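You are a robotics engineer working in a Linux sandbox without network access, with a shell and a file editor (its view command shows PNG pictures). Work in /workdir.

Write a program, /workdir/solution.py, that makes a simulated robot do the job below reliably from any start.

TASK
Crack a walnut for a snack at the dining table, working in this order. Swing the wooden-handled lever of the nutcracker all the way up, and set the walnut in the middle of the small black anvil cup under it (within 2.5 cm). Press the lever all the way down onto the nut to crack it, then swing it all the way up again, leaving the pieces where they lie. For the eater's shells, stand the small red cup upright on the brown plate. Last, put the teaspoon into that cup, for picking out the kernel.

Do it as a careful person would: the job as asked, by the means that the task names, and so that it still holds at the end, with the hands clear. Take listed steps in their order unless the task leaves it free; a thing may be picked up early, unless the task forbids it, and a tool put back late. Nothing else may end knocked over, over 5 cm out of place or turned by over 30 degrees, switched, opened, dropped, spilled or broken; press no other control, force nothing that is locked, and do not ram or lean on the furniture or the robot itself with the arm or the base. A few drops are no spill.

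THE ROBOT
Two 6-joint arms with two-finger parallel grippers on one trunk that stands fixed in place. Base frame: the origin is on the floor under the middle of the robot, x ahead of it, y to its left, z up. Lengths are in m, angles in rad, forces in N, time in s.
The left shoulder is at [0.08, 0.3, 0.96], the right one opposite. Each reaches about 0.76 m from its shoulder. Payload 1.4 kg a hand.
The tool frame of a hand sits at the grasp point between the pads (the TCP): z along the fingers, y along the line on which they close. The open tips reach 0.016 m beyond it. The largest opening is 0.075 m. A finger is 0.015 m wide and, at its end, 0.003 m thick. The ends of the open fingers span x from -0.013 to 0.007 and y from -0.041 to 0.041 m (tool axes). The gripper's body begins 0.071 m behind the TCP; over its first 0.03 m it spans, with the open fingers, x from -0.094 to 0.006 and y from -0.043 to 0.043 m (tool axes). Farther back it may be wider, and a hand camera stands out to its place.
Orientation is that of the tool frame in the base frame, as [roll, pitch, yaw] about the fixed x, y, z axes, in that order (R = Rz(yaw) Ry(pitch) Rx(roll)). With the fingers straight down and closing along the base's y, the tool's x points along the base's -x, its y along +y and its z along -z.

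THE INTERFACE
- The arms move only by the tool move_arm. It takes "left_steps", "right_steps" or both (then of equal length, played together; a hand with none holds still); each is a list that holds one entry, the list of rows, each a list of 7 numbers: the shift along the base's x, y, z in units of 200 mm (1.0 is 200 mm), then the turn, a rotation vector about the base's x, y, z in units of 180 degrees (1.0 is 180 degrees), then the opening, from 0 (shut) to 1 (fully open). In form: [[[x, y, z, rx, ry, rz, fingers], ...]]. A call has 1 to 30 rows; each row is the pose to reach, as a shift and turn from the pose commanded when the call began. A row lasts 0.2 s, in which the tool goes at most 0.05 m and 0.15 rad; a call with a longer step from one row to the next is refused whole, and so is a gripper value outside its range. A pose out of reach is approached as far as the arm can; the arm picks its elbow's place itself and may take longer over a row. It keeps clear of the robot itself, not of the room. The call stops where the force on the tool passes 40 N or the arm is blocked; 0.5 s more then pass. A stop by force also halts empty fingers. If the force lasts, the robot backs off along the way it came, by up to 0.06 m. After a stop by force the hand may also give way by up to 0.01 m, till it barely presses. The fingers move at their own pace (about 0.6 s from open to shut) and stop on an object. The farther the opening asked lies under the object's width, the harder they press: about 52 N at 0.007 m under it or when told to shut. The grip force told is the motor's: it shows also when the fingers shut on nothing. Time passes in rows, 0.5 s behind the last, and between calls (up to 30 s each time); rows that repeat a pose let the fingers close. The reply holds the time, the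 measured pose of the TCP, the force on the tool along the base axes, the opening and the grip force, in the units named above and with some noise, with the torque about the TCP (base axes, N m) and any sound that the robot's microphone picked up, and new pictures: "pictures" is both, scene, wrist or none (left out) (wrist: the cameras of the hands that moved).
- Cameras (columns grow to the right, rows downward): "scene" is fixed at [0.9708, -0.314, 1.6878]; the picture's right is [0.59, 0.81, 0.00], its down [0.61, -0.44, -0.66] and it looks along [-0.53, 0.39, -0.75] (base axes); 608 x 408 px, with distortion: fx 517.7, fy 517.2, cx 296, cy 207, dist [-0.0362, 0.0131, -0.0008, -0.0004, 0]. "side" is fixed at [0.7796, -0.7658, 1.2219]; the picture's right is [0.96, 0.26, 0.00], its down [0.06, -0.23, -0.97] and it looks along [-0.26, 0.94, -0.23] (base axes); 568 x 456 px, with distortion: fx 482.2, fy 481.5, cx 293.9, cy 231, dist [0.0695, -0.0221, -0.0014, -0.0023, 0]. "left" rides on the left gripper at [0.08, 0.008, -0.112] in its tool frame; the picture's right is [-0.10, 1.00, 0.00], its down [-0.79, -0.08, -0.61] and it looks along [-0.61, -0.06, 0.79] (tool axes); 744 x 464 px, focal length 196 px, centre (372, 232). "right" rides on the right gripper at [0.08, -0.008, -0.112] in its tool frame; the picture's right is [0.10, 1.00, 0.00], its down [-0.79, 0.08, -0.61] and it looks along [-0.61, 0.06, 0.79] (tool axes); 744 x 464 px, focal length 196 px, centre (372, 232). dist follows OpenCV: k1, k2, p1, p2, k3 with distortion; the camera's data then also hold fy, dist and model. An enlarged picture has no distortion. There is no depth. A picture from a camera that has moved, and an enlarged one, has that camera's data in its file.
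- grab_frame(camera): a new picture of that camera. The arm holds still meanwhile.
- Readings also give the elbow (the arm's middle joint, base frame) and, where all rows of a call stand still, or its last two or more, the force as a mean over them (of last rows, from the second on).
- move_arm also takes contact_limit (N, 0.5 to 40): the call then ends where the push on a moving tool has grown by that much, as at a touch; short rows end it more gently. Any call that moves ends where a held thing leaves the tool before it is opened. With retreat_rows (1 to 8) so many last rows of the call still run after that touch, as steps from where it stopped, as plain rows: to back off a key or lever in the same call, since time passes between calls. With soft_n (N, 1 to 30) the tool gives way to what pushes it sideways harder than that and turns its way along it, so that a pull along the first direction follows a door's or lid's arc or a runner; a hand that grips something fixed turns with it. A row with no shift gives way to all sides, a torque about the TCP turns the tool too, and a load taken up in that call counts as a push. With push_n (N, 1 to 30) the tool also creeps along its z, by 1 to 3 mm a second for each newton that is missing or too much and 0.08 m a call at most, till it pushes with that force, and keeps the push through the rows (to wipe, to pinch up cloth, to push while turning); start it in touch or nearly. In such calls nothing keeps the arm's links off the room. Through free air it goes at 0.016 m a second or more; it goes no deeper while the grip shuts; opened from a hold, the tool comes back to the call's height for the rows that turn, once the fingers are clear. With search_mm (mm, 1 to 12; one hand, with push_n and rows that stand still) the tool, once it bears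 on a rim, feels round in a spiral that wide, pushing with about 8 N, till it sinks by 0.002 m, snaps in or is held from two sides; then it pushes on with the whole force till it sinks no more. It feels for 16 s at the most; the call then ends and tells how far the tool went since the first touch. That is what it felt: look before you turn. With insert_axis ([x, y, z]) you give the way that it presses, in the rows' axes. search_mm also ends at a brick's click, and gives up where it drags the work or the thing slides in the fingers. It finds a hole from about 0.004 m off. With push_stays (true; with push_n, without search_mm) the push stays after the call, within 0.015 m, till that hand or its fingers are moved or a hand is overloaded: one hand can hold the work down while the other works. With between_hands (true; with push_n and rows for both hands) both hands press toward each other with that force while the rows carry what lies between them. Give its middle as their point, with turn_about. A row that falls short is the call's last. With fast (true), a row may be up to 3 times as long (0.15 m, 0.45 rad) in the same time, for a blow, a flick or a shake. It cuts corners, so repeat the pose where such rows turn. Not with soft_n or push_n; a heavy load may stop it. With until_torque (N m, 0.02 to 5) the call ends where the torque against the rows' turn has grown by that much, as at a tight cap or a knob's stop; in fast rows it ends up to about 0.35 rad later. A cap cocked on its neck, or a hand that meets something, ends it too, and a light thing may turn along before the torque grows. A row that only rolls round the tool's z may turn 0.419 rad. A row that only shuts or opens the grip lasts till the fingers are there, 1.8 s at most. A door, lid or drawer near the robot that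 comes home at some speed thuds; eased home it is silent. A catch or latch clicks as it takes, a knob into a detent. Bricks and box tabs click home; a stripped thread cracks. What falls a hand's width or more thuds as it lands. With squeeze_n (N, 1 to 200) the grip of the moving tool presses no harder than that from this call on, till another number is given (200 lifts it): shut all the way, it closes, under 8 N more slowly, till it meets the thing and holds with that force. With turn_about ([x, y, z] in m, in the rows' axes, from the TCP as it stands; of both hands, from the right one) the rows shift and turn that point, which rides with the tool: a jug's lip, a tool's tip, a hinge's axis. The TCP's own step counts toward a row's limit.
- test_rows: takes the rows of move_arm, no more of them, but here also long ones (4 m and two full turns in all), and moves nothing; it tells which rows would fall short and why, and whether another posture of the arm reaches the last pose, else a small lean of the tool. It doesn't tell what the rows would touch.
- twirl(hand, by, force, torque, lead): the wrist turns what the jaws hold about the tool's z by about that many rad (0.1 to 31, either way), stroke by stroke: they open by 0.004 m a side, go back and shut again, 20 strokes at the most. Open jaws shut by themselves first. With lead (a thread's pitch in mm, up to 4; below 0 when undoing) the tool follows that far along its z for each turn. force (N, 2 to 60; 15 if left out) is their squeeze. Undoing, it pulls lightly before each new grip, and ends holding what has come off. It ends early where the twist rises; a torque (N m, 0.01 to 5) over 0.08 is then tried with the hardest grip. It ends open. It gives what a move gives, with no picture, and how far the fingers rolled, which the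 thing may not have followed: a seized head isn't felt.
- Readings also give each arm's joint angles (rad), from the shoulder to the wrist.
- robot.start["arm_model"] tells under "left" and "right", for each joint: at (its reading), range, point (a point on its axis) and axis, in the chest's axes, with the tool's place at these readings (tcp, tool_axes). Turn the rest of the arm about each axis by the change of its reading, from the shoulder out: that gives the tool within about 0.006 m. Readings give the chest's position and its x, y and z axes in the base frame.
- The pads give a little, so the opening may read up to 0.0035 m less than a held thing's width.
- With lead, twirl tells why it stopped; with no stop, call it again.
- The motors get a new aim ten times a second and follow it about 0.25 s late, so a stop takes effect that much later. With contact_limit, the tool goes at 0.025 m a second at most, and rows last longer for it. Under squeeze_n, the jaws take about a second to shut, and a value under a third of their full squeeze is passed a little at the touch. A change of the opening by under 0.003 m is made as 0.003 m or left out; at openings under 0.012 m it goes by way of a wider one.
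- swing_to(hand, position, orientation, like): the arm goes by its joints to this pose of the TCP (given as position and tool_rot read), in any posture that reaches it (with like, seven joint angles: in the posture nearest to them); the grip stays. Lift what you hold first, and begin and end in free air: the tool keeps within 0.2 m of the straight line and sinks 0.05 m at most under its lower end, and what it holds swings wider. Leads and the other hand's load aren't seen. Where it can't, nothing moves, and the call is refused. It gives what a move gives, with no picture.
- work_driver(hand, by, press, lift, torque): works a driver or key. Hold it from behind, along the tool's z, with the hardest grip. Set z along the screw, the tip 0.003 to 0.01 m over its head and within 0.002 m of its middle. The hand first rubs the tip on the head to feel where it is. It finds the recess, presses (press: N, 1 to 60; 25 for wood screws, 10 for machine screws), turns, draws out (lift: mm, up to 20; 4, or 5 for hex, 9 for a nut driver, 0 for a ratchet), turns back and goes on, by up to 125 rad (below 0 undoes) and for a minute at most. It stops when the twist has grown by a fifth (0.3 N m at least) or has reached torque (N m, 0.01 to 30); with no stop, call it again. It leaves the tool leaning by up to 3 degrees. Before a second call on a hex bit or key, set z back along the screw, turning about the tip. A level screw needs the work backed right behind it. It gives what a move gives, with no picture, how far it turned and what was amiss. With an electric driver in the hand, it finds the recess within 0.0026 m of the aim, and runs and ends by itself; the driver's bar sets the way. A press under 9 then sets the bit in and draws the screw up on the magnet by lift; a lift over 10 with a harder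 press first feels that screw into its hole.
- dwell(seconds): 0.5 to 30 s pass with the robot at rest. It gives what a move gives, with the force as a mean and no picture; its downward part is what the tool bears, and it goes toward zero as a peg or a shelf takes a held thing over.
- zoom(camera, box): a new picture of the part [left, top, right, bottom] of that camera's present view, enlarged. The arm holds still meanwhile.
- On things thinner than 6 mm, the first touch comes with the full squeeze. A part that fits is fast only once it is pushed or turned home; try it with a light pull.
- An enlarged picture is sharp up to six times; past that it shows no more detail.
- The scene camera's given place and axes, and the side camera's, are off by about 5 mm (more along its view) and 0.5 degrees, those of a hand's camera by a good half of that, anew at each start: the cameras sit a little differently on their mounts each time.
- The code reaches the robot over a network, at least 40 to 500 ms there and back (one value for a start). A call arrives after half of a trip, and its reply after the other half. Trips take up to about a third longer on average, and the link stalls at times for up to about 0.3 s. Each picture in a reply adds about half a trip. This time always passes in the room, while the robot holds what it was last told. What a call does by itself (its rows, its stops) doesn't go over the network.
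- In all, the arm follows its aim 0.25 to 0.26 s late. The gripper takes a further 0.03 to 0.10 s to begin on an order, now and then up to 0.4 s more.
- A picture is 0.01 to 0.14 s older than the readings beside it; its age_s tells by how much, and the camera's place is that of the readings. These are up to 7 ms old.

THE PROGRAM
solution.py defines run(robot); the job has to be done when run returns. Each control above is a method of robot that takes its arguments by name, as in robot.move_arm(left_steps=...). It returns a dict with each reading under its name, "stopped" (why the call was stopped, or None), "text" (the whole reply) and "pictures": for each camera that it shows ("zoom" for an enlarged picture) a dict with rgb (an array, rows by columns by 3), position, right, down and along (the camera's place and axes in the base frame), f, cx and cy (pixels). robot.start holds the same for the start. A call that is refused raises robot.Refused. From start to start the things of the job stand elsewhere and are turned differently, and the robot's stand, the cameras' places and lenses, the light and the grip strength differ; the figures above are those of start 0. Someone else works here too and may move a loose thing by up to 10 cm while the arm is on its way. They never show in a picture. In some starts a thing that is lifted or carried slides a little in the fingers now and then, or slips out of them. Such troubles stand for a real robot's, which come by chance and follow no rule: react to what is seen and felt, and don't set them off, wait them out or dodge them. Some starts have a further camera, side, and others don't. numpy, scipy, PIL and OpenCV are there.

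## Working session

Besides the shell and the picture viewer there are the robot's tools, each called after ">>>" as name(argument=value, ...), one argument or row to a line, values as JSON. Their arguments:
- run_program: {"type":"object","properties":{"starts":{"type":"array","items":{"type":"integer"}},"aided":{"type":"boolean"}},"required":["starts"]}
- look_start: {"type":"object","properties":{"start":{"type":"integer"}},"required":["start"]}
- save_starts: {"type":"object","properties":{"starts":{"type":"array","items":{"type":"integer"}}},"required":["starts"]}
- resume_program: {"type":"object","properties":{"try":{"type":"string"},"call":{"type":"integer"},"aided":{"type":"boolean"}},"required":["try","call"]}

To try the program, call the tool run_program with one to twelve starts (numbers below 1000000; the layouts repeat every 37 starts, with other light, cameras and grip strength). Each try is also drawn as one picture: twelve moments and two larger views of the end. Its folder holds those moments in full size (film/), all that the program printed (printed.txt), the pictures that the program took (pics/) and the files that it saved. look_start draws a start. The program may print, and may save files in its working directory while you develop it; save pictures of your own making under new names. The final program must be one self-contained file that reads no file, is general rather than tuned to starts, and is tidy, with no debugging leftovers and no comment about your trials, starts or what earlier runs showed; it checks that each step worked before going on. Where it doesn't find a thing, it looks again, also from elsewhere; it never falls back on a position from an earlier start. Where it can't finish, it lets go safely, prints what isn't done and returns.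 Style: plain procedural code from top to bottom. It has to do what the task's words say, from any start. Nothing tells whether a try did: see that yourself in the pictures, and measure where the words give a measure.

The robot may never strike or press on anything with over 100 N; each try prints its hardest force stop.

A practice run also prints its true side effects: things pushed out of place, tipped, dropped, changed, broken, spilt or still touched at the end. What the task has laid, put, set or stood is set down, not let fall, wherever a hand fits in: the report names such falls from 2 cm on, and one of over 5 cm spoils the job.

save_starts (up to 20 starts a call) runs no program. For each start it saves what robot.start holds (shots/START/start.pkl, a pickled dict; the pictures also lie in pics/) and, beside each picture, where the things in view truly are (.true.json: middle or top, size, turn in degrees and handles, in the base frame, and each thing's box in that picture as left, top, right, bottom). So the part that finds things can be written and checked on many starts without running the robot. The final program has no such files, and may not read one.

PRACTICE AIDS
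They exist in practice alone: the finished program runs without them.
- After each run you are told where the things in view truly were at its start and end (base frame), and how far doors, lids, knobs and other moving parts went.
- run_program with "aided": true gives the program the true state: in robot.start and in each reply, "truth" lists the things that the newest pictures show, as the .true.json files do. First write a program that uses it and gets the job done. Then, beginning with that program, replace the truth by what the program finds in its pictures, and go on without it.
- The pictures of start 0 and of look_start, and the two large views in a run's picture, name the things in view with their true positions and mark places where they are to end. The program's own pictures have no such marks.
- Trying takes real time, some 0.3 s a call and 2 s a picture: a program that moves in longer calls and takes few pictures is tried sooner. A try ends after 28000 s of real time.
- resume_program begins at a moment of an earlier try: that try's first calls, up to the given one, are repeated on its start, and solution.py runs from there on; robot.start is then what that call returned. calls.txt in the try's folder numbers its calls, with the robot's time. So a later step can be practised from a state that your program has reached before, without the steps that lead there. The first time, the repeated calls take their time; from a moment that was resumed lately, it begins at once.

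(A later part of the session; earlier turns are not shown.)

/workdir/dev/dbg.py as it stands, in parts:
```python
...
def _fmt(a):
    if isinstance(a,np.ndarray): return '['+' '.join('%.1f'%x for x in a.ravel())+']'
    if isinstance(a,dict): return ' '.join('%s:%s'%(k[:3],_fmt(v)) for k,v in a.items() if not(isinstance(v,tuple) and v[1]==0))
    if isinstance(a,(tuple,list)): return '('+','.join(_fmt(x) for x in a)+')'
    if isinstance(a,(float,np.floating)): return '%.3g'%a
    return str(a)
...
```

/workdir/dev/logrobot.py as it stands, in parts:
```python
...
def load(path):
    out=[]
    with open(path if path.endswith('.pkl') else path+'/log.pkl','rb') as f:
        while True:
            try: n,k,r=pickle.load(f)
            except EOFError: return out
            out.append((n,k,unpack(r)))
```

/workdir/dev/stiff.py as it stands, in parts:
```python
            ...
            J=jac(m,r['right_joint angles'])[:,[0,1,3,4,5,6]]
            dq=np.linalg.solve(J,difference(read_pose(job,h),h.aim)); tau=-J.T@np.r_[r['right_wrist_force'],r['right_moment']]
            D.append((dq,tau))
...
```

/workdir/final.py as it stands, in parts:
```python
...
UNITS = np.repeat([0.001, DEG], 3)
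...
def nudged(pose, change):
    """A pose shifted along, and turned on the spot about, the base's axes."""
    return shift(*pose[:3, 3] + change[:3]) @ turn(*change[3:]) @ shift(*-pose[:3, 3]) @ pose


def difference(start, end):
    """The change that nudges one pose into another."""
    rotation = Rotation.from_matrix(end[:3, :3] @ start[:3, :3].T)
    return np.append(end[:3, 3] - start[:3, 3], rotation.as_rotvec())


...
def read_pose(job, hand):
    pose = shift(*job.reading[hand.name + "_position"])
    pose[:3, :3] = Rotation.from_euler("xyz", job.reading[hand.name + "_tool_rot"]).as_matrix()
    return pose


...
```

```bash
cd /workdir && cat dev/p4.py
```

```text
# ------------------------------------------------- choosing grips and places

YAWS = np.arange(0, 360, 15) * DEG

# opening, approach: how wide and how high the fingers stand before they go down;
# bear_down: how hard the fingertips rest on the table; play: as SPREADS, in the fingers, along the
# camera's axes; base: what the thing goes on; hover, stand_off: how high over its place and
# how far back the hand looks from; release: how far the fingers open to let go.
HANDLING = {
    "walnut": SimpleNamespace(
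        opening=0.056, approach=0.042, bear_down=0, squeeze=18, thinnest=0.022, thickest=0.042,
        play=(0, 2, 0, 0, 0, 0), base="nutcracker", hover=0.02, stand_off=0.03, release=0.014),
    "cup": SimpleNamespace(
        opening=0.034, approach=0.045, bear_down=0, squeeze=30, thinnest=0.0015, thickest=0.016,
        play=(2, 4, 2, 6, 3, 3), base="plate", hover=0.028, stand_off=0.008, release=0.02),
    "spoon": SimpleNamespace(
        opening=0.028, approach=0.025, bear_down=4.5, squeeze=30, thinnest=0.001, thickest=0.012,
        play=(0.5, 4, 2, 6, 0, 0), base="cup", hover=0.04, stand_off=0.012, release=0.016),
}


def grips_on(name):
    """(cost, tool pose in the thing's frame) for the ways to take a thing."""
    if name == "walnut":
        return [(0.4 * np.sin(yaw) ** 2 + abs(tilt - 25) / 300,
                 tool_turn(yaw, tilt * DEG) @ shift(0.003, 0, -0.006))
                for yaw in YAWS for tilt in (-5, 10, 25, 40)]
    if name == "cup":
        return [(abs(tilt - 25) / 150,
                 turn(z=yaw) @ shift(0, side * CUP_WALL_RADIUS, CUP_HEIGHT - 0.013)
                 @ tool_turn(0, tilt * DEG) @ shift(0.005, 0, -0.002))
                for yaw in YAWS for side in (-1, 1) for tilt in range(20, 60, 6)]
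    return [(abs(tilt - 10) / 150,
             shift(0.004, 0, 0.007 * abs(np.sin(tilt * DEG)))
             @ tool_turn(yaw, tilt * DEG) @ shift(0.002, 0, -0.016))
            for yaw in (0, np.pi) for tilt in range(-20, 40, 10)]


def places_for(name, grip):
    """(cost, the thing's pose in the frame of what it goes on) for the ways to leave it."""
    if name == "walnut":
        places = [shift(*ANVIL) @ shift(0, 0.001, WALNUT_HEIGHT + 0.001) @ tool_turn(yaw, tilt * DEG)
                  @ shift(*-grip[:3, 3]) @ grip for yaw in YAWS for tilt in (44, 50, 56)]
        return [(abs(place[2, 0]) / 3, place) for place in places]
    if name == "cup":
        return [(10 * back, shift(-back, 0, PLATE_FLOOR) @ turn(z=yaw))
                for yaw in YAWS for back in (0, 0.008)]
    return [((slope - 30) / 50 + abs(roll) / 150, leaning_spoon(yaw, slope * DEG, roll * DEG))
            for yaw in YAWS for slope in (33, 39, 45) for roll in range(-45, 60, 15)]


def risk(job, hand, name, pose, opening, rise, base=None):
    """The cost of a tool pose, and of the way up from it, for being near a limit or a thing."""
    poses = [pose, raised(pose, rise / 2), raised(pose, rise)]
    (_, _, swivel, roll), spare = posture(hand, nudged(pose, -hand.error))
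    if spare < 0 or joints_spare(hand, poses[2:]) < 0:
        return np.inf
    balls = hand_balls(opening)
    tips, wrist = balls[:, 2] > -0.025, balls[:, 2] < -0.09
    gaps = np.array([clearance(job.things, poses, balls[tips], [name, "table", base]) + 0.008,
                     clearance(job.things, poses, balls[~tips & ~wrist], [name, "lever"]) + 0.004,
                     clearance(job.things, poses, balls[wrist], [name]) * 0.7,
                     clearance({"lever": job.things["lever"]}, poses, balls, ["table"])])
    if gaps.min() < 0.004:
        return np.inf
    return 1.5 * max(0, 0.25 - spare) + 0.05 * (swivel ** 2 + roll ** 2) + 50 * np.sum((0.018 - gaps).clip(0))


def place_risk(job, hand, name, grip, place):
    handling = HANDLING[name]
    pose = job.things[handling.base] @ place @ inv(grip)
    return risk(job, hand, name, pose, handling.thickest + 0.006, handling.hover, handling.base)


def choose_place(job, hand, name, grip, bound=np.inf):
    """The least cost under a bound, and that place, for a thing that sits in the tool at grip."""
    chosen = None
    for cost, place in sorted(places_for(name, grip), key=first):
        if cost < bound:
            cost += place_risk(job, hand, name, grip, place)
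        if cost < bound:
            bound, chosen = cost, place
    return bound, chosen


def choose_grip(job, name, hands):
    """The hand and tool pose on a thing that serve best both to take it and to leave it."""
    options = [(cost + risk(job, hand, name, job.things[name] @ tool, HANDLING[name].opening, 0.07), hand, tool)
               for hand in hands for cost, tool in grips_on(name)]
    least, chosen = np.inf, None
    for cost, hand, tool in sorted(options, key=first):
        if cost < least:
            more, place = choose_place(job, hand, name, inv(tool), least - cost)
            if place is not None:
                least, chosen = cost + more, (hand, tool)
                info = (cost, more, posture(hand, job.things[name] @ tool)[0] / DEG, posture(hand, job.things[HANDLING[name].base] @ place @ tool)[0] / DEG, Rotation.from_matrix(place[:3, :3]).as_euler('xyz') / DEG)  #D
    if chosen is None:
        raise Setback("no hand can take the %s to its place" % name)
    dbg('grip', name, chosen[0].name, info)  #D
    return chosen


def on_handle(job, hold, angle):
    """The hand's pose round the handle; it rolls about the handle as the lever rises."""
    share = np.clip((angle - LEVER_LEVEL) / (LEVER_UP - LEVER_LEVEL), 0, 1)
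    tilt, lean = hold.low + (hold.high - hold.low) * share * (2 - share)
    return (lever_pose(job.things["nutcracker"], angle) @ shift(y=-hold.radius)
            @ tool_turn(-90 * DEG, tilt, lean) @ shift(z=0.006))


def choose_lever_hold(job, radius, best_lean, highest):
    """The hand, with its tilt and lean at either stop, that best leads the lever up to an angle."""
    balls = hand_balls(LEVER_OPENING)
    options = []
    for hand, *changes in itertools.product(
            job.hands, (-15, 0, 15), (-7, 0, 7, 14, 21), (-15, 0, 15, 30), (0, 15, 30)):
        hold = Hold(radius, *np.add(changes, (0, best_lean, 0, 90)).reshape(2, 2) * DEG)
        poses = [on_handle(job, hold, angle) for angle in np.linspace(LEVER_DOWN, highest - 6 * DEG, 7)]
        poses += [backed_off(poses[0], 0.07), backed_off(poses[-1], 0.07)]
        spare = joints_spare(hand, poses)
        if spare > 0:
            gap = clearance(job.things, poses, balls, skip=["lever", "table"])
            options.append((2 * min(spare, 0.2) + 40 * min(gap, 0.01) - np.abs(changes).sum() / 150, hand, hold))
            options[-1] += ((changes, spare, gap),)  #D
    if not options:
        raise Setback("the lever is out of reach")
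    dbg('lever hold', max(options, key=first)[1].name, max(options, key=first)[3])  #D
    return max(options, key=first)[1:3]
```

```bash
cd /workdir && cat dev/p2.py
```

```text
# ------------------------------------------------------------- finding things

# The share of a thing's outline that has to lie on edges, and its range of hue and of chroma in Lab.
LOOKS = {
    "nutcracker": (0.45, (-180, 180), (0, 150)), "lever": (0.48, (-180, 180), (0, 150)),
    "plate": (0.4, (-180, 180), (0, 150)), "cup": (0.42, (5, 55), (18, 150)),
    "spoon": (0.55, (-180, 180), (0, 24)), "walnut": (0.45, (40, 81), (15, 58))}


def close_up(job, camera, wide, points, margin):
    """An enlarged part of a camera's wide view, round some points."""
    pixels, reach = project(wide, points), margin * pixels_per_metre(wide, points)[:, None]
    low = np.clip((pixels - reach).min(axis=0), 0, wide.size - 60)
    high = np.clip((pixels + reach).max(axis=0), low + 60, wide.size)
    view = make_view(job.robot.zoom(camera=camera, box=[int(edge) for edge in (*low, *high)])["pictures"]["zoom"])
    view.pose = wide.pose
    return view


def likeness(view, name, poses):
    """Fits a thing to a picture and tells how like it that is; from 1 on, it counts as seen."""
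    least, hues, chromas = LOOKS[name]
    share, count = fit(view, poses, {name: SPREADS[name]})[name]
    inside = []
    for part in SHAPES[name]:
        corners = carry(poses[name], part.corners)
        inside += [0.6 * silhouette(view, corners)[0] + 0.4 * corners.mean(axis=0)]
    inside = np.vstack(inside)
    if not count:
        return 0
    _, a, b = np.median(read_pixels(view.lab, project(view, inside)[None])[0], axis=0)
    coloured = hues[0] <= np.arctan2(b, a) / DEG <= hues[1] and chromas[0] < np.hypot(a, b) < chromas[1]
    view.note = (name, share, count, len(inside), _, np.arctan2(b, a) / DEG, np.hypot(a, b))  #D
    return coloured * share / least * min(1, count / (0.75 * len(inside)))


def likely_poses(view, name, others, area):
    """(likeness, pose) for the places and headings in an area where a thing best fits the edges."""
    middle = lying_at(others, name, area.mean(axis=0)[None])[0]
    pitch = 0.008 if name in ("nutcracker", "plate") else 0.004
    edges = edge_maps(view, 0.6 * pitch * min(pixels_per_metre(view, middle), 3000))
    grid = lying_at(others, name, np.mgrid[[slice(*span, pitch) for span in area.T]].reshape(2, -1).T)
    pixels = project(view, grid)
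    free = np.all((pixels > 0) & (pixels < view.size), axis=1)
    for owner, pose in others.items():
        for part in SHAPES[owner]:
            free &= ray_entry(part, carry(inv(pose), view.pose[:3, 3]), carry(inv(pose), grid)) > 0.995
    motions, found = np.tile(np.eye(4), (free.sum(), 1, 1)), []
    motions[:, :3, 3] = grid[free] - middle
    yaw_step = {"nutcracker": 5, "spoon": 5, "walnut": 120}.get(name, 360)
    for yaw in np.arange(0, 360, yaw_step) * DEG:
        pose = shift(*middle) @ turn(z=yaw)
        points, normals = map(np.vstack, zip(*[silhouette(view, carry(pose, part.corners)) for part in SHAPES[name]]))
        if len(points):
            scores = edge_scores(view, edges, points, normals, motions)
            found += [(scores[i], motions[i] @ pose) for i in np.argsort(-scores)[:150]]
    kept = []
    for _, pose in sorted(found, key=first, reverse=True):
        if len(kept) < 6 and not any(
                norm(pose[:3, 3] - other[:3, 3]) < 0.02
                and (yaw_step > 5 or pose[:3, 0] @ other[:3, 0] > 0) for other in kept):
            kept.append(pose)
    trials = [{**others, name: pose} for pose in kept]
    return [(likeness(view, name, poses), poses[name]) for poses in trials]


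def sight(job, camera, wide, name, candidates):
    """Tells whether a close-up shows a thing near one of some poses, and if so notes where."""
    view = close_up(job, camera, wide, np.vstack([corners_of(name, pose) for pose in candidates]), 0.06)
    trials = [{**job.things, name: pose} for pose in candidates]
    _, poses = max([(likeness(view, name, poses), poses) for poses in trials], key=first)
    align(view, poses, name, 2 * SPREADS[name], [name])
    seen = likeness(view, name, poses) >= 1
    dbg('sight', camera, view.note, poses[name][:3, 3] * 1e3, lever_angle(poses) / DEG if name == 'lever' else heading(poses[name]) / DEG, '' if seen else 'NO'); dbg_view(job, view, poses)  #D
    if seen:
        job.things[name] = poses[name]
    if seen and name == "nutcracker":
        levers = [lever_pose(poses[name], angle) for angle in np.linspace(LEVER_DOWN, LEVER_UP, 35)]
        if not sight(job, camera, wide, "lever", levers):
            del job.things[name]
    return name in job.things


def guesses(job, camera, wide, name, last):
    """Poses worth a close-up: the last one, then finds in the whole work area and in parts of it."""
    if last is not None:
        yield last
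    for counts in ((1, 1), (2, 4)):
        size, found = (WORK_AREA[1] - WORK_AREA[0]) / counts, []
        for tile in np.ndindex(counts):
            area = WORK_AREA[0] + size * [tile, np.add(tile, 1)]
            corners = [(x, y, TABLE_Z) for x, y in itertools.product(*area.T)]
            found += likely_poses(close_up(job, camera, wide, corners, 0.07), name, job.things, area)
        yield from [pose for merit, pose in sorted(found, key=first, reverse=True)[:3] if merit > 0.6]


def wide_views(job):
    """The scene camera's view, then those of the free hands from above the table."""
    yield "scene", make_view(job.robot.start["pictures"]["scene"])
    for hand in job.hands:
        if not hand.held:
            hand.opening = FULL_OPEN
            travel(job, hand, shift(0.33, 0.1 + 0.2 * hand.side, 1.0) @ tool_turn(0, 25 * DEG))
            yield hand.name, look(job, hand)


def find(job, name):
    """Tells whether any camera shows a thing, and notes where."""
    last = job.things.get(name)
    for camera, wide in wide_views(job):
        known = job.things
        job.things = {other: pose for other, pose in known.items()
                      if other != name and (other, name) != ("lever", "nutcracker")}
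        if any(sight(job, camera, wide, name, [guess]) for guess in guesses(job, camera, wide, name, last)):
            return True
        job.things = known
    return False


def survey(job):
    """Finds all things that are not in a hand, under the lever or in pieces."""
    for name in ("nutcracker", "plate", "cup", "spoon", "walnut"):
        park(job)
        if name in [hand.held for hand in job.hands]:
            continue
        if name == "walnut" and (job.cracked or in_place(job, name) and not lever_is_up(job)):
            continue
        if not find(job, name):
            raise Setback("the %s is nowhere to be seen" % name)
    park(job)
    dbg_truth('lever', *NAMES)  #D


def lever_is_up(job):
    return "lever" in job.things and lever_angle(job.things) < LEVER_UP + 3.5 * DEG


def lever_is_home(job):
    """Whether the lever is lower than a whole nut would let it be."""
    return lever_angle(job.things) > LEVER_DOWN - 1.6 * DEG


def in_place(job, name):
    """Whether a thing was last seen where it belongs."""
    base = HANDLING[name].base
    if name not in job.things or base not in job.things:
        return False
    point, spot, leeway = {
        "walnut": ((0, 0, 0), np.add(ANVIL, (0, 0, WALNUT_HEIGHT)), 0.016),
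        "cup": ((0, 0, 0), (0, 0, PLATE_FLOOR), 0.025),
        "spoon": (SPOON_TIP, (0, 0, CUP_FLOOR), 0.045)}[name]
    off = carry(inv(job.things[base]) @ job.things[name], point) - spot
    return norm(off[:2]) < leeway and abs(off[2]) < 0.015
```

```bash
cd /workdir && cat dev/p5.py; cat dev/dbg.py; cat dev/build.sh; cat dev/x4.py; cat dev/bx.sh
```

```text
# ------------------------------------------------------------------ the steps

def take(job, name):
    """Picks a thing up and gives the hand that holds it."""
    handling = HANDLING[name]
    hand, tool = choose_grip(job, name, job.hands)
    hand.opening = FULL_OPEN
    travel(job, hand, raised(job.things[name] @ tool, 0.075))
    look(job, hand, name)
    hand, tool = choose_grip(job, name, [hand])
    hand.opening = handling.opening
    travel(job, hand, raised(job.things[name] @ tool, handling.approach))
    look(job, hand, name)
    goal = job.things[name] @ tool
    settle(job, hand, raised(goal, handling.approach - 0.008), 0.003)
    dbg_truth(name); dbg('   EST', name, job.things[name][:3, 3] * 1e3, heading(job.things[name]) / DEG)  #D
    try:
        settle(job, hand, raised(goal, 0.001))
        if handling.bear_down:
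            press_down(job, hand, handling.bear_down)
        dbg_pic(job, hand)  #D
        set_fingers(job, hand, 0, handling.squeeze)
        if not handling.thinnest < width(job, hand) < handling.thickest:
            set_fingers(job, hand, handling.opening)
            raise Setback("the fingers missed the %s" % name)
        hand.held, hand.grip, hand.taken_from = name, inv(tool), job.things.pop(name)
        dbg('  took', difference(goal, true_pose(job, hand)) / UNITS); dbg_pic(job, hand); dbg_truth(name)  #D
    finally:
        move(job, hand, [raised(goal, 0.028 if hand.held else 0.06)])
    return hand


def put(job, hand):
    """Carries a hand's load over its place, looks until both stay as seen, and sets it down."""
    name, place = hand.held, None
    handling = HANDLING[name]
    drawn_back = shift(x=-0.02 if name == "spoon" else 0)
    for stand_off in (handling.stand_off, 0, 0, 0, 0):
        if place is None or place_risk(job, hand, name, hand.grip, place) == np.inf:
            _, place = choose_place(job, hand, name, hand.grip)
            dbg('  place', _)  #D
        if place is None:
            break
        aimed = job.things[handling.base] @ place
        travel(job, hand, backed_off(raised(aimed @ drawn_back @ inv(hand.grip), handling.hover), stand_off))
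        aimed = aimed @ inv(hand.grip)
        look(job, hand, handling.base)
        goal = job.things[handling.base] @ place @ inv(hand.grip)
        dbg_rel(job, hand, name, handling.base)  #D
        dbg('  risk', place_risk(job, hand, name, hand.grip, place), Rotation.from_matrix(place[:3, :3]).as_euler('xyz') / DEG, posture(hand, goal)[0] / DEG, difference(aimed, goal) / UNITS)  #D
        steady = not stand_off and norm(difference(aimed, goal) / UNITS) < 14
        if steady and place_risk(job, hand, name, hand.grip, place) < np.inf:
            set_down(job, hand, goal)
            return
    put_back(job, hand)
    raise Setback("the %s cannot be brought to its place in this grip" % name)


def put_back(job, hand):
    goal = hand.taken_from @ inv(hand.grip)
    travel(job, hand, raised(goal, 0.028))
    look(job, hand)
    set_down(job, hand, hand.taken_from @ inv(hand.grip))


def set_down(job, hand, goal):
    """Lowers a hand to a pose, lets go of its load and draws back."""
    name, pose = hand.held, goal @ hand.grip
    handling = HANDLING[name]
    settle(job, hand, raised(goal, 0.012), 0.003)
    settle(job, hand, goal)
    dbg_pic(job, hand); dbg_rel(job, hand, name, handling.base)  #D
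    hand.held, job.things[name] = None, pose
    if name == "spoon" and in_place(job, name):
        job.things[name] = shift(*job.things["cup"][:3, 3]) @ leaning_spoon(heading(pose), 31 * DEG, 0)
    else:
        job.things[name] = shift(*pose[:3, 3]) @ turn(z=heading(pose))
    set_fingers(job, hand, width(job, hand) + handling.release)
    dbg_pic(job, hand); dbg_truth(name)  #D
    move(job, hand, [raised(goal, 0.01), raised(backed_off(goal, 0.04), 0.025)])


def grip_handle(job, hand, hold, squeeze):
    """Closes a hand on the lever's handle."""
    for distance, opening in ((0.08, FULL_OPEN), (0.045, LEVER_OPENING)):
        hand.opening = opening
        travel(job, hand, backed_off(on_handle(job, hold, lever_angle(job.things)), distance))
        look(job, hand, "lever")
    goal = on_handle(job, hold, lever_angle(job.things))
    dbg('   EST lever', lever_angle(job.things) / DEG); dbg_truth('lever')  #D
    settle(job, hand, backed_off(goal, 0.038), 0.003)
    settle(job, hand, goal, 0.003)
    set_fingers(job, hand, 0, squeeze)
    check_handle(job, hand)


def check_handle(job, hand):
    if not 0.018 < width(job, hand) < 0.028:
        raise Setback("the lever's handle is not in the fingers")


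def leave_handle(job, hand):
    set_fingers(job, hand, LEVER_OPENING)
    move(job, hand, [backed_off(true_pose(job, hand), 0.07)])


def swing_lever(job, end, beyond):
    """Leads the lever, in a light grip, a little beyond an angle and lets it go there."""
    hand, hold = choose_lever_hold(job, HANDLE_MIDDLE, 38, LEVER_UP)
    try:
        grip_handle(job, hand, hold, 7)
        angles = [*np.linspace(lever_angle(job.things), end + beyond, 27), end + beyond, end]
        move(job, hand, [on_handle(job, hold, angle) for angle in angles], 0.02)
        dbg('swung', job.reading[hand.name + '_wrist_force'], width(job, hand) * 1e3); dbg_truth('lever', 'nutcracker')  #D
        job.things["lever"] = lever_pose(job.things["nutcracker"], end)
        check_handle(job, hand)
    finally:
        leave_handle(job, hand)


def press_lever(job):
    """Bears down on the lever, which lies on the nut, and sees whether it then sinks to its stop."""
    hand, hold = choose_lever_hold(job, HANDLE_END, 12, LEVER_LEVEL)
    try:
        grip_handle(job, hand, hold, 200)
        if lever_is_home(job) and not job.presses:
            del job.things["walnut"]
            raise Setback("the walnut is no longer under the lever")
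        start, hardest = true_pose(job, hand), PRESS_FORCES[min(job.presses, len(PRESS_FORCES) - 1)]
        job.presses += 1
        for force in (6, 12, 20, 27, hardest, 20, 10):
            press_down(job, hand, force)
            if force == hardest: dbg('press', force, difference(start, true_pose(job, hand))[:3] * 1e3, job.reading.get(hand.name + '_mean force'), _J[0] and _J[0].truth.get('nutcracker lever', {}).get('now')); dbg_truth('nutcracker', 'walnut')  #D
            check_handle(job, hand)
            if start[2, 3] - true_pose(job, hand)[2, 3] > 0.07:
                raise Setback("the lever does not bear the hand")
        move(job, hand, [start])
    finally:
        leave_handle(job, hand)
    job.reading = job.robot.dwell(seconds=1.5)
    job.things["lever"] = lever_pose(job.things["nutcracker"], (lever_angle(job.things) + LEVER_DOWN) / 2)
    look(job, hand, "lever")
    job.cracked = lever_is_home(job)
    dbg('cracked', job.cracked, lever_angle(job.things) / DEG); dbg_truth('lever')  #D
    if job.cracked:
        del job.things["walnut"]


def open_steps(job):
    """What is still to do, in order, going by what was last seen and felt."""
    nut_in = job.cracked or in_place(job, "walnut")
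    return [step for step, done in (
        ("raise the lever", nut_in or lever_is_up(job)),
        ("place the walnut", nut_in),
        ("crack the walnut", job.cracked),
        ("raise the lever", job.cracked and lever_is_up(job)),
        ("place the cup", in_place(job, "cup")),
        ("place the spoon", in_place(job, "spoon"))) if not done]


def do_step(job, step):
    action, _, name = step.split()
    dbg('=====', step)  #D
    if action == "raise":
        swing_lever(job, LEVER_UP, -3 * DEG)
    elif action == "crack":
        if lever_angle(job.things) < LEVER_LEVEL:
            swing_lever(job, 3 * DEG, 2 * DEG)
        press_lever(job)
    else:
        holders = [hand for hand in job.hands if hand.held == name]
        put(job, holders[0] if holders else take(job, name))


def new_job(robot):
    job = SimpleNamespace(robot=robot, reading=robot.start, things={}, hands=[], presses=0, cracked=False)
    for name, side in zip(HANDS, (1, -1)):
        hand = SimpleNamespace(name=name, side=side, error=np.zeros(6), mount_error=np.eye(4),
                               mount_known=False, opening=FULL_OPEN, held=None, grip=None, taken_from=None)
        hand.aim = read_pose(job, hand)
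        job.hands.append(hand)
    return job


def let_go(job):
    """Puts back what the hands hold and takes them clear."""
    for hand in job.hands:
        if hand.held:
            put_back(job, hand)
    park(job)


def run(robot):
    robot = Logged(robot); _J[0] = robot  #D
    job = new_job(robot)
    for _ in range(ROUNDS):
        try:
            survey(job)
            if not open_steps(job):
                print("The job is done.")
                dbg_end(job)  #D
                return
            do_step(job, open_steps(job)[0])
        except (Setback, robot.Refused) as trouble:
            print("Setback:", trouble)
            dbg('SETBACK', trouble)  #D
    try:
        let_go(job)
    except (Setback, robot.Refused) as trouble:
        print("The hands may not be clear:", trouble)
    print("Not done:", ", ".join(open_steps(job)) or "the last check")
import os as _os, sys as _sys, time as _time
_sys.path.insert(0,'/workdir/dev')
from logrobot import Logged
_J=[None]; _F=[None]; _T0=_time.time()
NAMES={'nutcracker':'lever nutcracker','plate':'nut dish','cup':'custard cup','walnut':'walnut','spoon':'teaspoon'}
def _fmt(a):
    if isinstance(a,np.ndarray): return '['+' '.join('%.1f'%x for x in a.ravel())+']'
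    if isinstance(a,dict): return ' '.join('%s:%s'%(k[:3],_fmt(v)) for k,v in a.items() if not(isinstance(v,tuple) and v[1]==0))
    if isinstance(a,(tuple,list)): return '('+','.join(_fmt(x) for x in a)+')'
    if isinstance(a,(float,np.floating)): return '%.3g'%a
    return str(a)
def dbg(*a,level=1):
    s=' '.join(_fmt(x) for x in a)
    if _J[0] is None:
        if level<2: print(s)
        return
    if _F[0] is None: _F[0]=open('dbg.txt','w')
    _F[0].write('%s%d %s\n'%('~' if level>1 else '',_J[0].n,s)); _F[0].flush()
def draw(view,poses,shapes=None):
    im=(cv2.cvtColor(view.lab,cv2.COLOR_Lab2BGR)*255).clip(0,255).astype(np.uint8)
    for n in poses:
        for u in project(view,outline(view,[n],poses,shapes or SHAPES)[0]): cv2.circle(im,tuple(np.round(u*8).astype(int).tolist()),6,(0,255,0),-1,shift=3)
    return im
def dbg_view(job,view,poses,shapes=None):
    if _J[0] is None: return
    _os.makedirs('fit',exist_ok=True); cv2.imwrite('fit/%03d.jpg'%_J[0].n,draw(view,poses,shapes))
def truth_things(T):
    out={}
    for n,k in NAMES.items():
        if k in T: out[n]=shift(*T[k]['centre'][:2],T[k]['centre'][2] if n=='walnut' else TABLE_Z)@turn(z=T[k]['yaw']*DEG)
    out['lever']=lever_pose(out['nutcracker'],T['nutcracker lever']['now']*DEG)
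    return out
def dbg_truth(*names):
    if _J[0] is None: return
    T=_J[0].truth
    for n in names:
        if n=='lever' and T: dbg('   TRUE lever',T['nutcracker lever']['now'])
        elif NAMES.get(n) in T: t=T[NAMES[n]]; dbg('   TRUE',n,np.array(t['centre'])*1e3,t['yaw'],t['tilt'])
import pickle as _pk, re as _re
def dbg_reply(job,hand):
    r=job.reading
    if r['stopped']: dbg('STOP',r['stopped'])
    extra=[l for l in r['text'].split('\n') if _re.search('sound|heard|thud|crack|click|short|reach',l)]
    if extra: dbg('TEXT',extra)
def dbg_state(job,hand,view,poses,target):
    if _J[0] is None: return
    with open('looks.pkl','ab') as f: _pk.dump(dict(n=_J[0].n,hand=dict(vars(hand)),things=dict(job.things),target=target,reading={k:v for k,v in job.reading.items() if k!='pictures'},truth=dict(_J[0].truth)),f)
PICS=False
def dbg_pic(job,hand): dbg_zoom(job,true_pose(job,hand)[:3,3])
def dbg_zoom(job,p):
    if _J[0] is None or not PICS: return
    c='side' if 'side' in job.robot.start['pictures'] else 'scene'
    v=make_view(job.robot.start['pictures'][c]); u=project(v,p); r=0.11*pixels_per_metre(v,p)
    lo,hi=np.clip(u-r,0,v.size),np.clip(u+r,0,v.size)
    if min(hi-lo)>20:
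        im=job.robot.zoom(camera=c,box=[int(a) for a in (*lo,*hi)])['pictures']['zoom']['rgb']
        _os.makedirs('near',exist_ok=True); cv2.imwrite('near/%03d.jpg'%_J[0].n,im[...,::-1])
def dbg_rel(job,hand,name,base):
    if _J[0] is None or not _J[0].truth: return
    T=_J[0].truth; mid={'cup':(0,0,.0225),'spoon':(0,0,.003),'walnut':(0,0,0)}[name]
    P=true_pose(job,hand)@hand.grip; e=carry(P,mid); t=np.array(T[NAMES[name]]['centre'])
    B=job.things[base]; TB=truth_things(T)[base]
    if base=='nutcracker': e,t=carry(inv(B),e)-ANVIL,carry(inv(TB),t)-ANVIL
    else: e,t=e-(*B[:2,3],TABLE_Z),t-TB[:3,3]
    dbg('   REL',name,'est',e*1e3,np.arccos(P[2,2])/DEG,heading(P)/DEG,'true',t*1e3,T[NAMES[name]]['tilt'],T[NAMES[name]]['yaw'])
def dbg_end(job):
    dbg('END',job.reading['time_s'],_time.time()-_T0,_time.process_time())
cd /workdir/dev; cat p1.py p3.py p4.py p2.py p5.py dbg.py > ../solution.py
cat p1.py p3.py p4.py p2.py p5.py | grep -v '#D$' > ../final.py
python -m py_compile ../solution.py ../final.py

def show(tag, r):
    T={t['name']:t for t in r.get('truth') or []}
    print(tag, r['time_s'], r['right_wrist_force'], r['right_gripper_width'], T.get('nutcracker lever',{}).get('now'), T.get('walnut',{}).get('centre'))
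def run(robot):
    robot=Logged(robot); _J[0]=robot
    job=new_job(robot); hand=job.hands[1]; hand.opening=0
    show('start',robot.start)
    L=_load(SRC); aim=None
    for n,k,r in L[:CALL+1]:
        if n=='start' or (n=='move_arm' and r['stopped'] and 'right_steps' in k): job.reading=r; aim=read_pose(job,hand)
        elif n=='move_arm' and 'right_steps' in k: aim=nudged(aim,np.array(k['right_steps'][0][-1][:6])*np.repeat([.2,np.pi],3))
    job.reading=robot.start; hand.aim=aim
    for f in FORCES:
        try: press_down(job,hand,f)
        except Setback as e: print(e)
        show(f,job.reading)
    leave_handle(job,hand); move(job,hand,[raised(hand.aim,.06)]); show('left',robot.dwell(seconds=3))
from logrobot import load as _load
cd /workdir/dev; cat p1.py p3.py p4.py p2.py p5.py dbg.py x4.py > ../solution.py; echo "SRC,CALL,FORCES='/workdir/runs/$1',$2,[$3]" >> ../solution.py
```

```bash
cd /workdir && ls runs | tail -20; cat dev/logrobot.py; cat dev/lib.py; cat dev/tr.py; grep -v '^~' runs/023_start35/dbg.txt | sed -n '1,200p' | grep -n -i -E 'press|STOP|crack|=====|lever hold|SETBACK' | cut -c1-220 | head -70
```

```text
014_start126
014_start128
014_start129
014_start131
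015_start0
015_start2
015_start20
015_start7
016_start2
017_start0
018_start2
019_start2
020_start0
021_start0
022_start2
023_start18
023_start3
023_start35
023_start7
023_start8
import pickle, cv2, numpy as np, copy
def pack(r):
    r=dict(r)
    if r.get('pictures'):
        r['pictures']={k:{**v,'rgb':cv2.imencode('.png',v['rgb'])[1]} for k,v in r['pictures'].items()}
    return r
def unpack(r):
    if isinstance(r,dict) and r.get('pictures'):
        r['pictures']={k:{**v,'rgb':cv2.imdecode(v['rgb'],1)} for k,v in r['pictures'].items()}
    return r
class Logged:
    def __init__(s,robot):
        s.r=robot; s.Refused=robot.Refused; s.start=robot.start; s.f=open('log.pkl','wb'); s.n=0
        s.truth={}; s.note(s.start)
        pickle.dump(('start',{},pack(s.start)),s.f)
    def note(s,r):
        for t in r.get('truth',[]) or []: s.truth[t['name']]=t
    def __getattr__(s,name):
        fn=getattr(s.r,name)
        def call(**kw):
            s.n+=1
            try: r=fn(**kw)
            except s.Refused as e:
                pickle.dump((name,kw,str(e)),s.f); raise
            s.note(r)
            pickle.dump((name,kw,pack(r)),s.f); s.f.flush()
            return r
        return call
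def load(path):
    out=[]
    with open(path if path.endswith('.pkl') else path+'/log.pkl','rb') as f:
        while True:
            try: n,k,r=pickle.load(f)
            except EOFError: return out
            out.append((n,k,unpack(r)))
import sys,pickle,time,glob; sys.path.insert(0,'/workdir/dev')
exec(''.join(open(f'/workdir/dev/{f}.py').read() for f in['p1','p3','p4','p2','p5','dbg']))
from logrobot import load
np.set_printoptions(suppress=True,linewidth=200,precision=3)
def looks(d):
    out=[]
    with open(d+'/looks.pkl','rb') as f:
        while True:
            try: out.append(pickle.load(f))
            except EOFError: return out
def replay(L,S,mod=None):
    import copy as _c
    hand=SimpleNamespace(**_c.deepcopy(S['hand'])); hand.mount_known=True
    job=SimpleNamespace(reading=S['reading'],things=dict(S['things']),hands=[hand],robot=SimpleNamespace(grab_frame=lambda camera:L[S['n']][2]))
    if mod: mod(job,hand)
    try: job.view=look(job,hand,S['target']); job.ok=True
    except Setback: job.ok=False
    return job,hand
import sys; sys.path.insert(0,'/workdir/dev')
from logrobot import load
last={}
for i,(n,k,r) in enumerate(load(sys.argv[1])):
    if isinstance(r,dict):
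        for t in r.get('truth') or []:
            if any(a in t['name'] for a in sys.argv[2:]):
                v=(t.get('centre'),t.get('yaw'),t.get('tilt'),t.get('now'))
                if last.get(t['name'])!=v: print(i,n,t['name'],v)
                last[t['name']]=v
3:4 sight scene (nutcracker,0.836,561,579,38.5,34.2,12.3) [607.1 -16.3 760.0] -0.496 
10:13    TRUE nutcracker [600.0 -15.0 799.0] 0 0
15:13 ===== raise the lever
16:13 lever hold right ((0,0,0,0),0.196,0.014)
29:29    TRUE nutcracker [601.0 -15.0 799.0] 1 0
32:34 sight scene (nutcracker,0.864,561,579,39.7,34.9,13.2) [608.5 -16.8 760.0] 0.183 
39:39    TRUE nutcracker [601.0 -15.0 799.0] 1 0
44:39 ===== place the walnut
73:61 sight scene (nutcracker,0.853,539,579,39.8,40.7,14.8) [608.6 -16.8 760.0] 0.159 
80:66    TRUE nutcracker [601.0 -15.0 799.0] 1 0
85:66 ===== crack the walnut
86:66 lever hold right ((0,0,0,0),0.162,0.014)
98:78    TRUE nutcracker [598.0 -17.0 799.0] -1 0
100:80 lever hold right ((0,0,0,0),0.254,0.0308)
110:94 press 27.1 [-6.2 -3.1 -25.3] (2.43,0.74,25.7) 6.8
111:94    TRUE nutcracker [598.0 -17.0 799.0] -1 0
115:101 cracked False 4.78
118:103 sight scene (nutcracker,0.885,529,579,38.3,35.7,12.4) [605.1 -18.0 760.0] -1.36 
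124:107    TRUE nutcracker [598.0 -17.0 799.0] -1 0
129:107 ===== crack the walnut
130:107 lever hold right ((0,0,0,0),0.187,0.0308)
140:122 press 30 [-7.1 -3.8 -28.6] (0.04,0.52,27.3) 6.9
141:122    TRUE nutcracker [598.0 -17.0 799.0] -1 0
145:129 cracked False 4.92
148:131 sight scene (nutcracker,0.871,529,579,38.3,35.6,12.5) [604.7 -18.1 760.0] -1.58 
154:135    TRUE nutcracker [598.0 -17.0 799.0] -1 0
159:135 ===== crack the walnut
160:135 lever hold right ((0,0,0,0),0.207,0.0308)
170:149 press 33 [-7.6 -4.2 -29.5] (3.21,1.2,29.7) 6.9
171:149    TRUE nutcracker [598.0 -17.0 799.0] -1 0
175:156 cracked False 4.92
178:158 sight scene (nutcracker,0.879,528,579,38.4,35,12.4) [604.6 -18.1 760.0] -1.64 
184:162    TRUE nutcracker [598.0 -17.0 799.0] -1 0
189:162 ===== crack the walnut
190:162 lever hold right ((0,0,0,0),0.211,0.0308)
200:176 press 36 [-7.9 -3.6 -31.6] (3.68,0.37,32.7) 7
```

```bash
cd /workdir && export OMP_NUM_THREADS=1 OPENBLAS_NUM_THREADS=1 && cat > dev/pr.py <<'E'
from lib import *
L=load(sys.argv[1]); a,b=int(sys.argv[2]),int(sys.argv[3])
job=SimpleNamespace(reading=L[0][2]); hand=SimpleNamespace(name='right')
aim=read_pose(job,hand)
for i,(n,k,r) in enumerate(L[:b+1]):
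    if not isinstance(r,dict): continue
    job.reading=r
    if n=='move_arm' and 'right_steps' in k:
        cmd=nudged(aim,np.array(k['right_steps'][0][-1][:6])*np.repeat([.2,np.pi],3))
        aim=read_pose(job,hand) if r['stopped'] else cmd
        if i>=a:
            T={t['name']:t for t in r.get('truth') or []}
            p=read_pose(job,hand)
            print(i,len(k['right_steps'][0]),'pos',_fmt(p[:3,3]*1e3),'z',_fmt(p[:3,2]*57.3),'cmd-pos',_fmt(difference(p,cmd)/UNITS),'F',r['right_wrist_force'],r.get('right_mean force'),'M',r['right_moment'],'w',r['right_gripper_width'],T.get('nutcracker lever',{}).get('now'),T.get('walnut',{}).get('centre',[0,0,0])[2],r['stopped'])
E
cd dev; python pr.py ../runs/023_start35 168 215; sed -n 200,260p <(grep -v '^~' ../runs/023_start35/dbg.txt) | grep -E 'press|STOP|crack|SETB'| cut -c1-200
```

```text
176 press 36 [-7.9 -3.6 -31.6] (3.68,0.37,32.7) 7
176    TRUE nutcracker [598.0 -17.0 799.0] -1 0
183 cracked False 4.9
185 sight scene (nutcracker,0.882,529,579,38.3,35.7,12.5) [605.1 -18.1 760.0] -1.38 
189    TRUE nutcracker [598.0 -17.0 799.0] -1 0
189 ===== crack the walnut
203 STOP stopped in row 12 (right hand): the arm was blocked; the commanded pose is now the measured one
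205 SETBACK stopped in row 12 (right hand): the arm was blocked; the commanded pose is now the measured one
207 sight scene (nutcracker,0.884,529,579,38.4,35.2,12.4) [605.0 -18.1 760.0] -1.41 
211    TRUE nutcracker [598.0 -17.0 799.0] -1 0
211 ===== crack the walnut
227 STOP stopped in row 11 (right hand): the force on the tool passed its limit at 40 N (the readings are from after the stop); the commanded pose is now the measured one
229 SETBACK stopped in row 11 (right hand): the force on the tool passed its limit at 40 N (the readings are from after the stop); the commanded pose is now the measured oneTraceback (most recent call last):
  File "/workdir/dev/pr.py", line 14, in <module>
    print(i,len(k['right_steps'][0]),'pos',_fmt(p[:3,3]*1e3),'z',_fmt(p[:3,2]*57.3),'cmd-pos',_fmt(difference(p,cmd)/UNITS),'F',r['right_wrist_force'],r.get('right_mean force'),'M',r['right_moment'],'w',r['right_gripper_width'],T.get('nutcracker lever',{}).get('now'),T.get('walnut',{}).get('centre',[0,0,0])[2],r['stopped'])
                                           ^^^^
NameError: name '_fmt' is not defined
```

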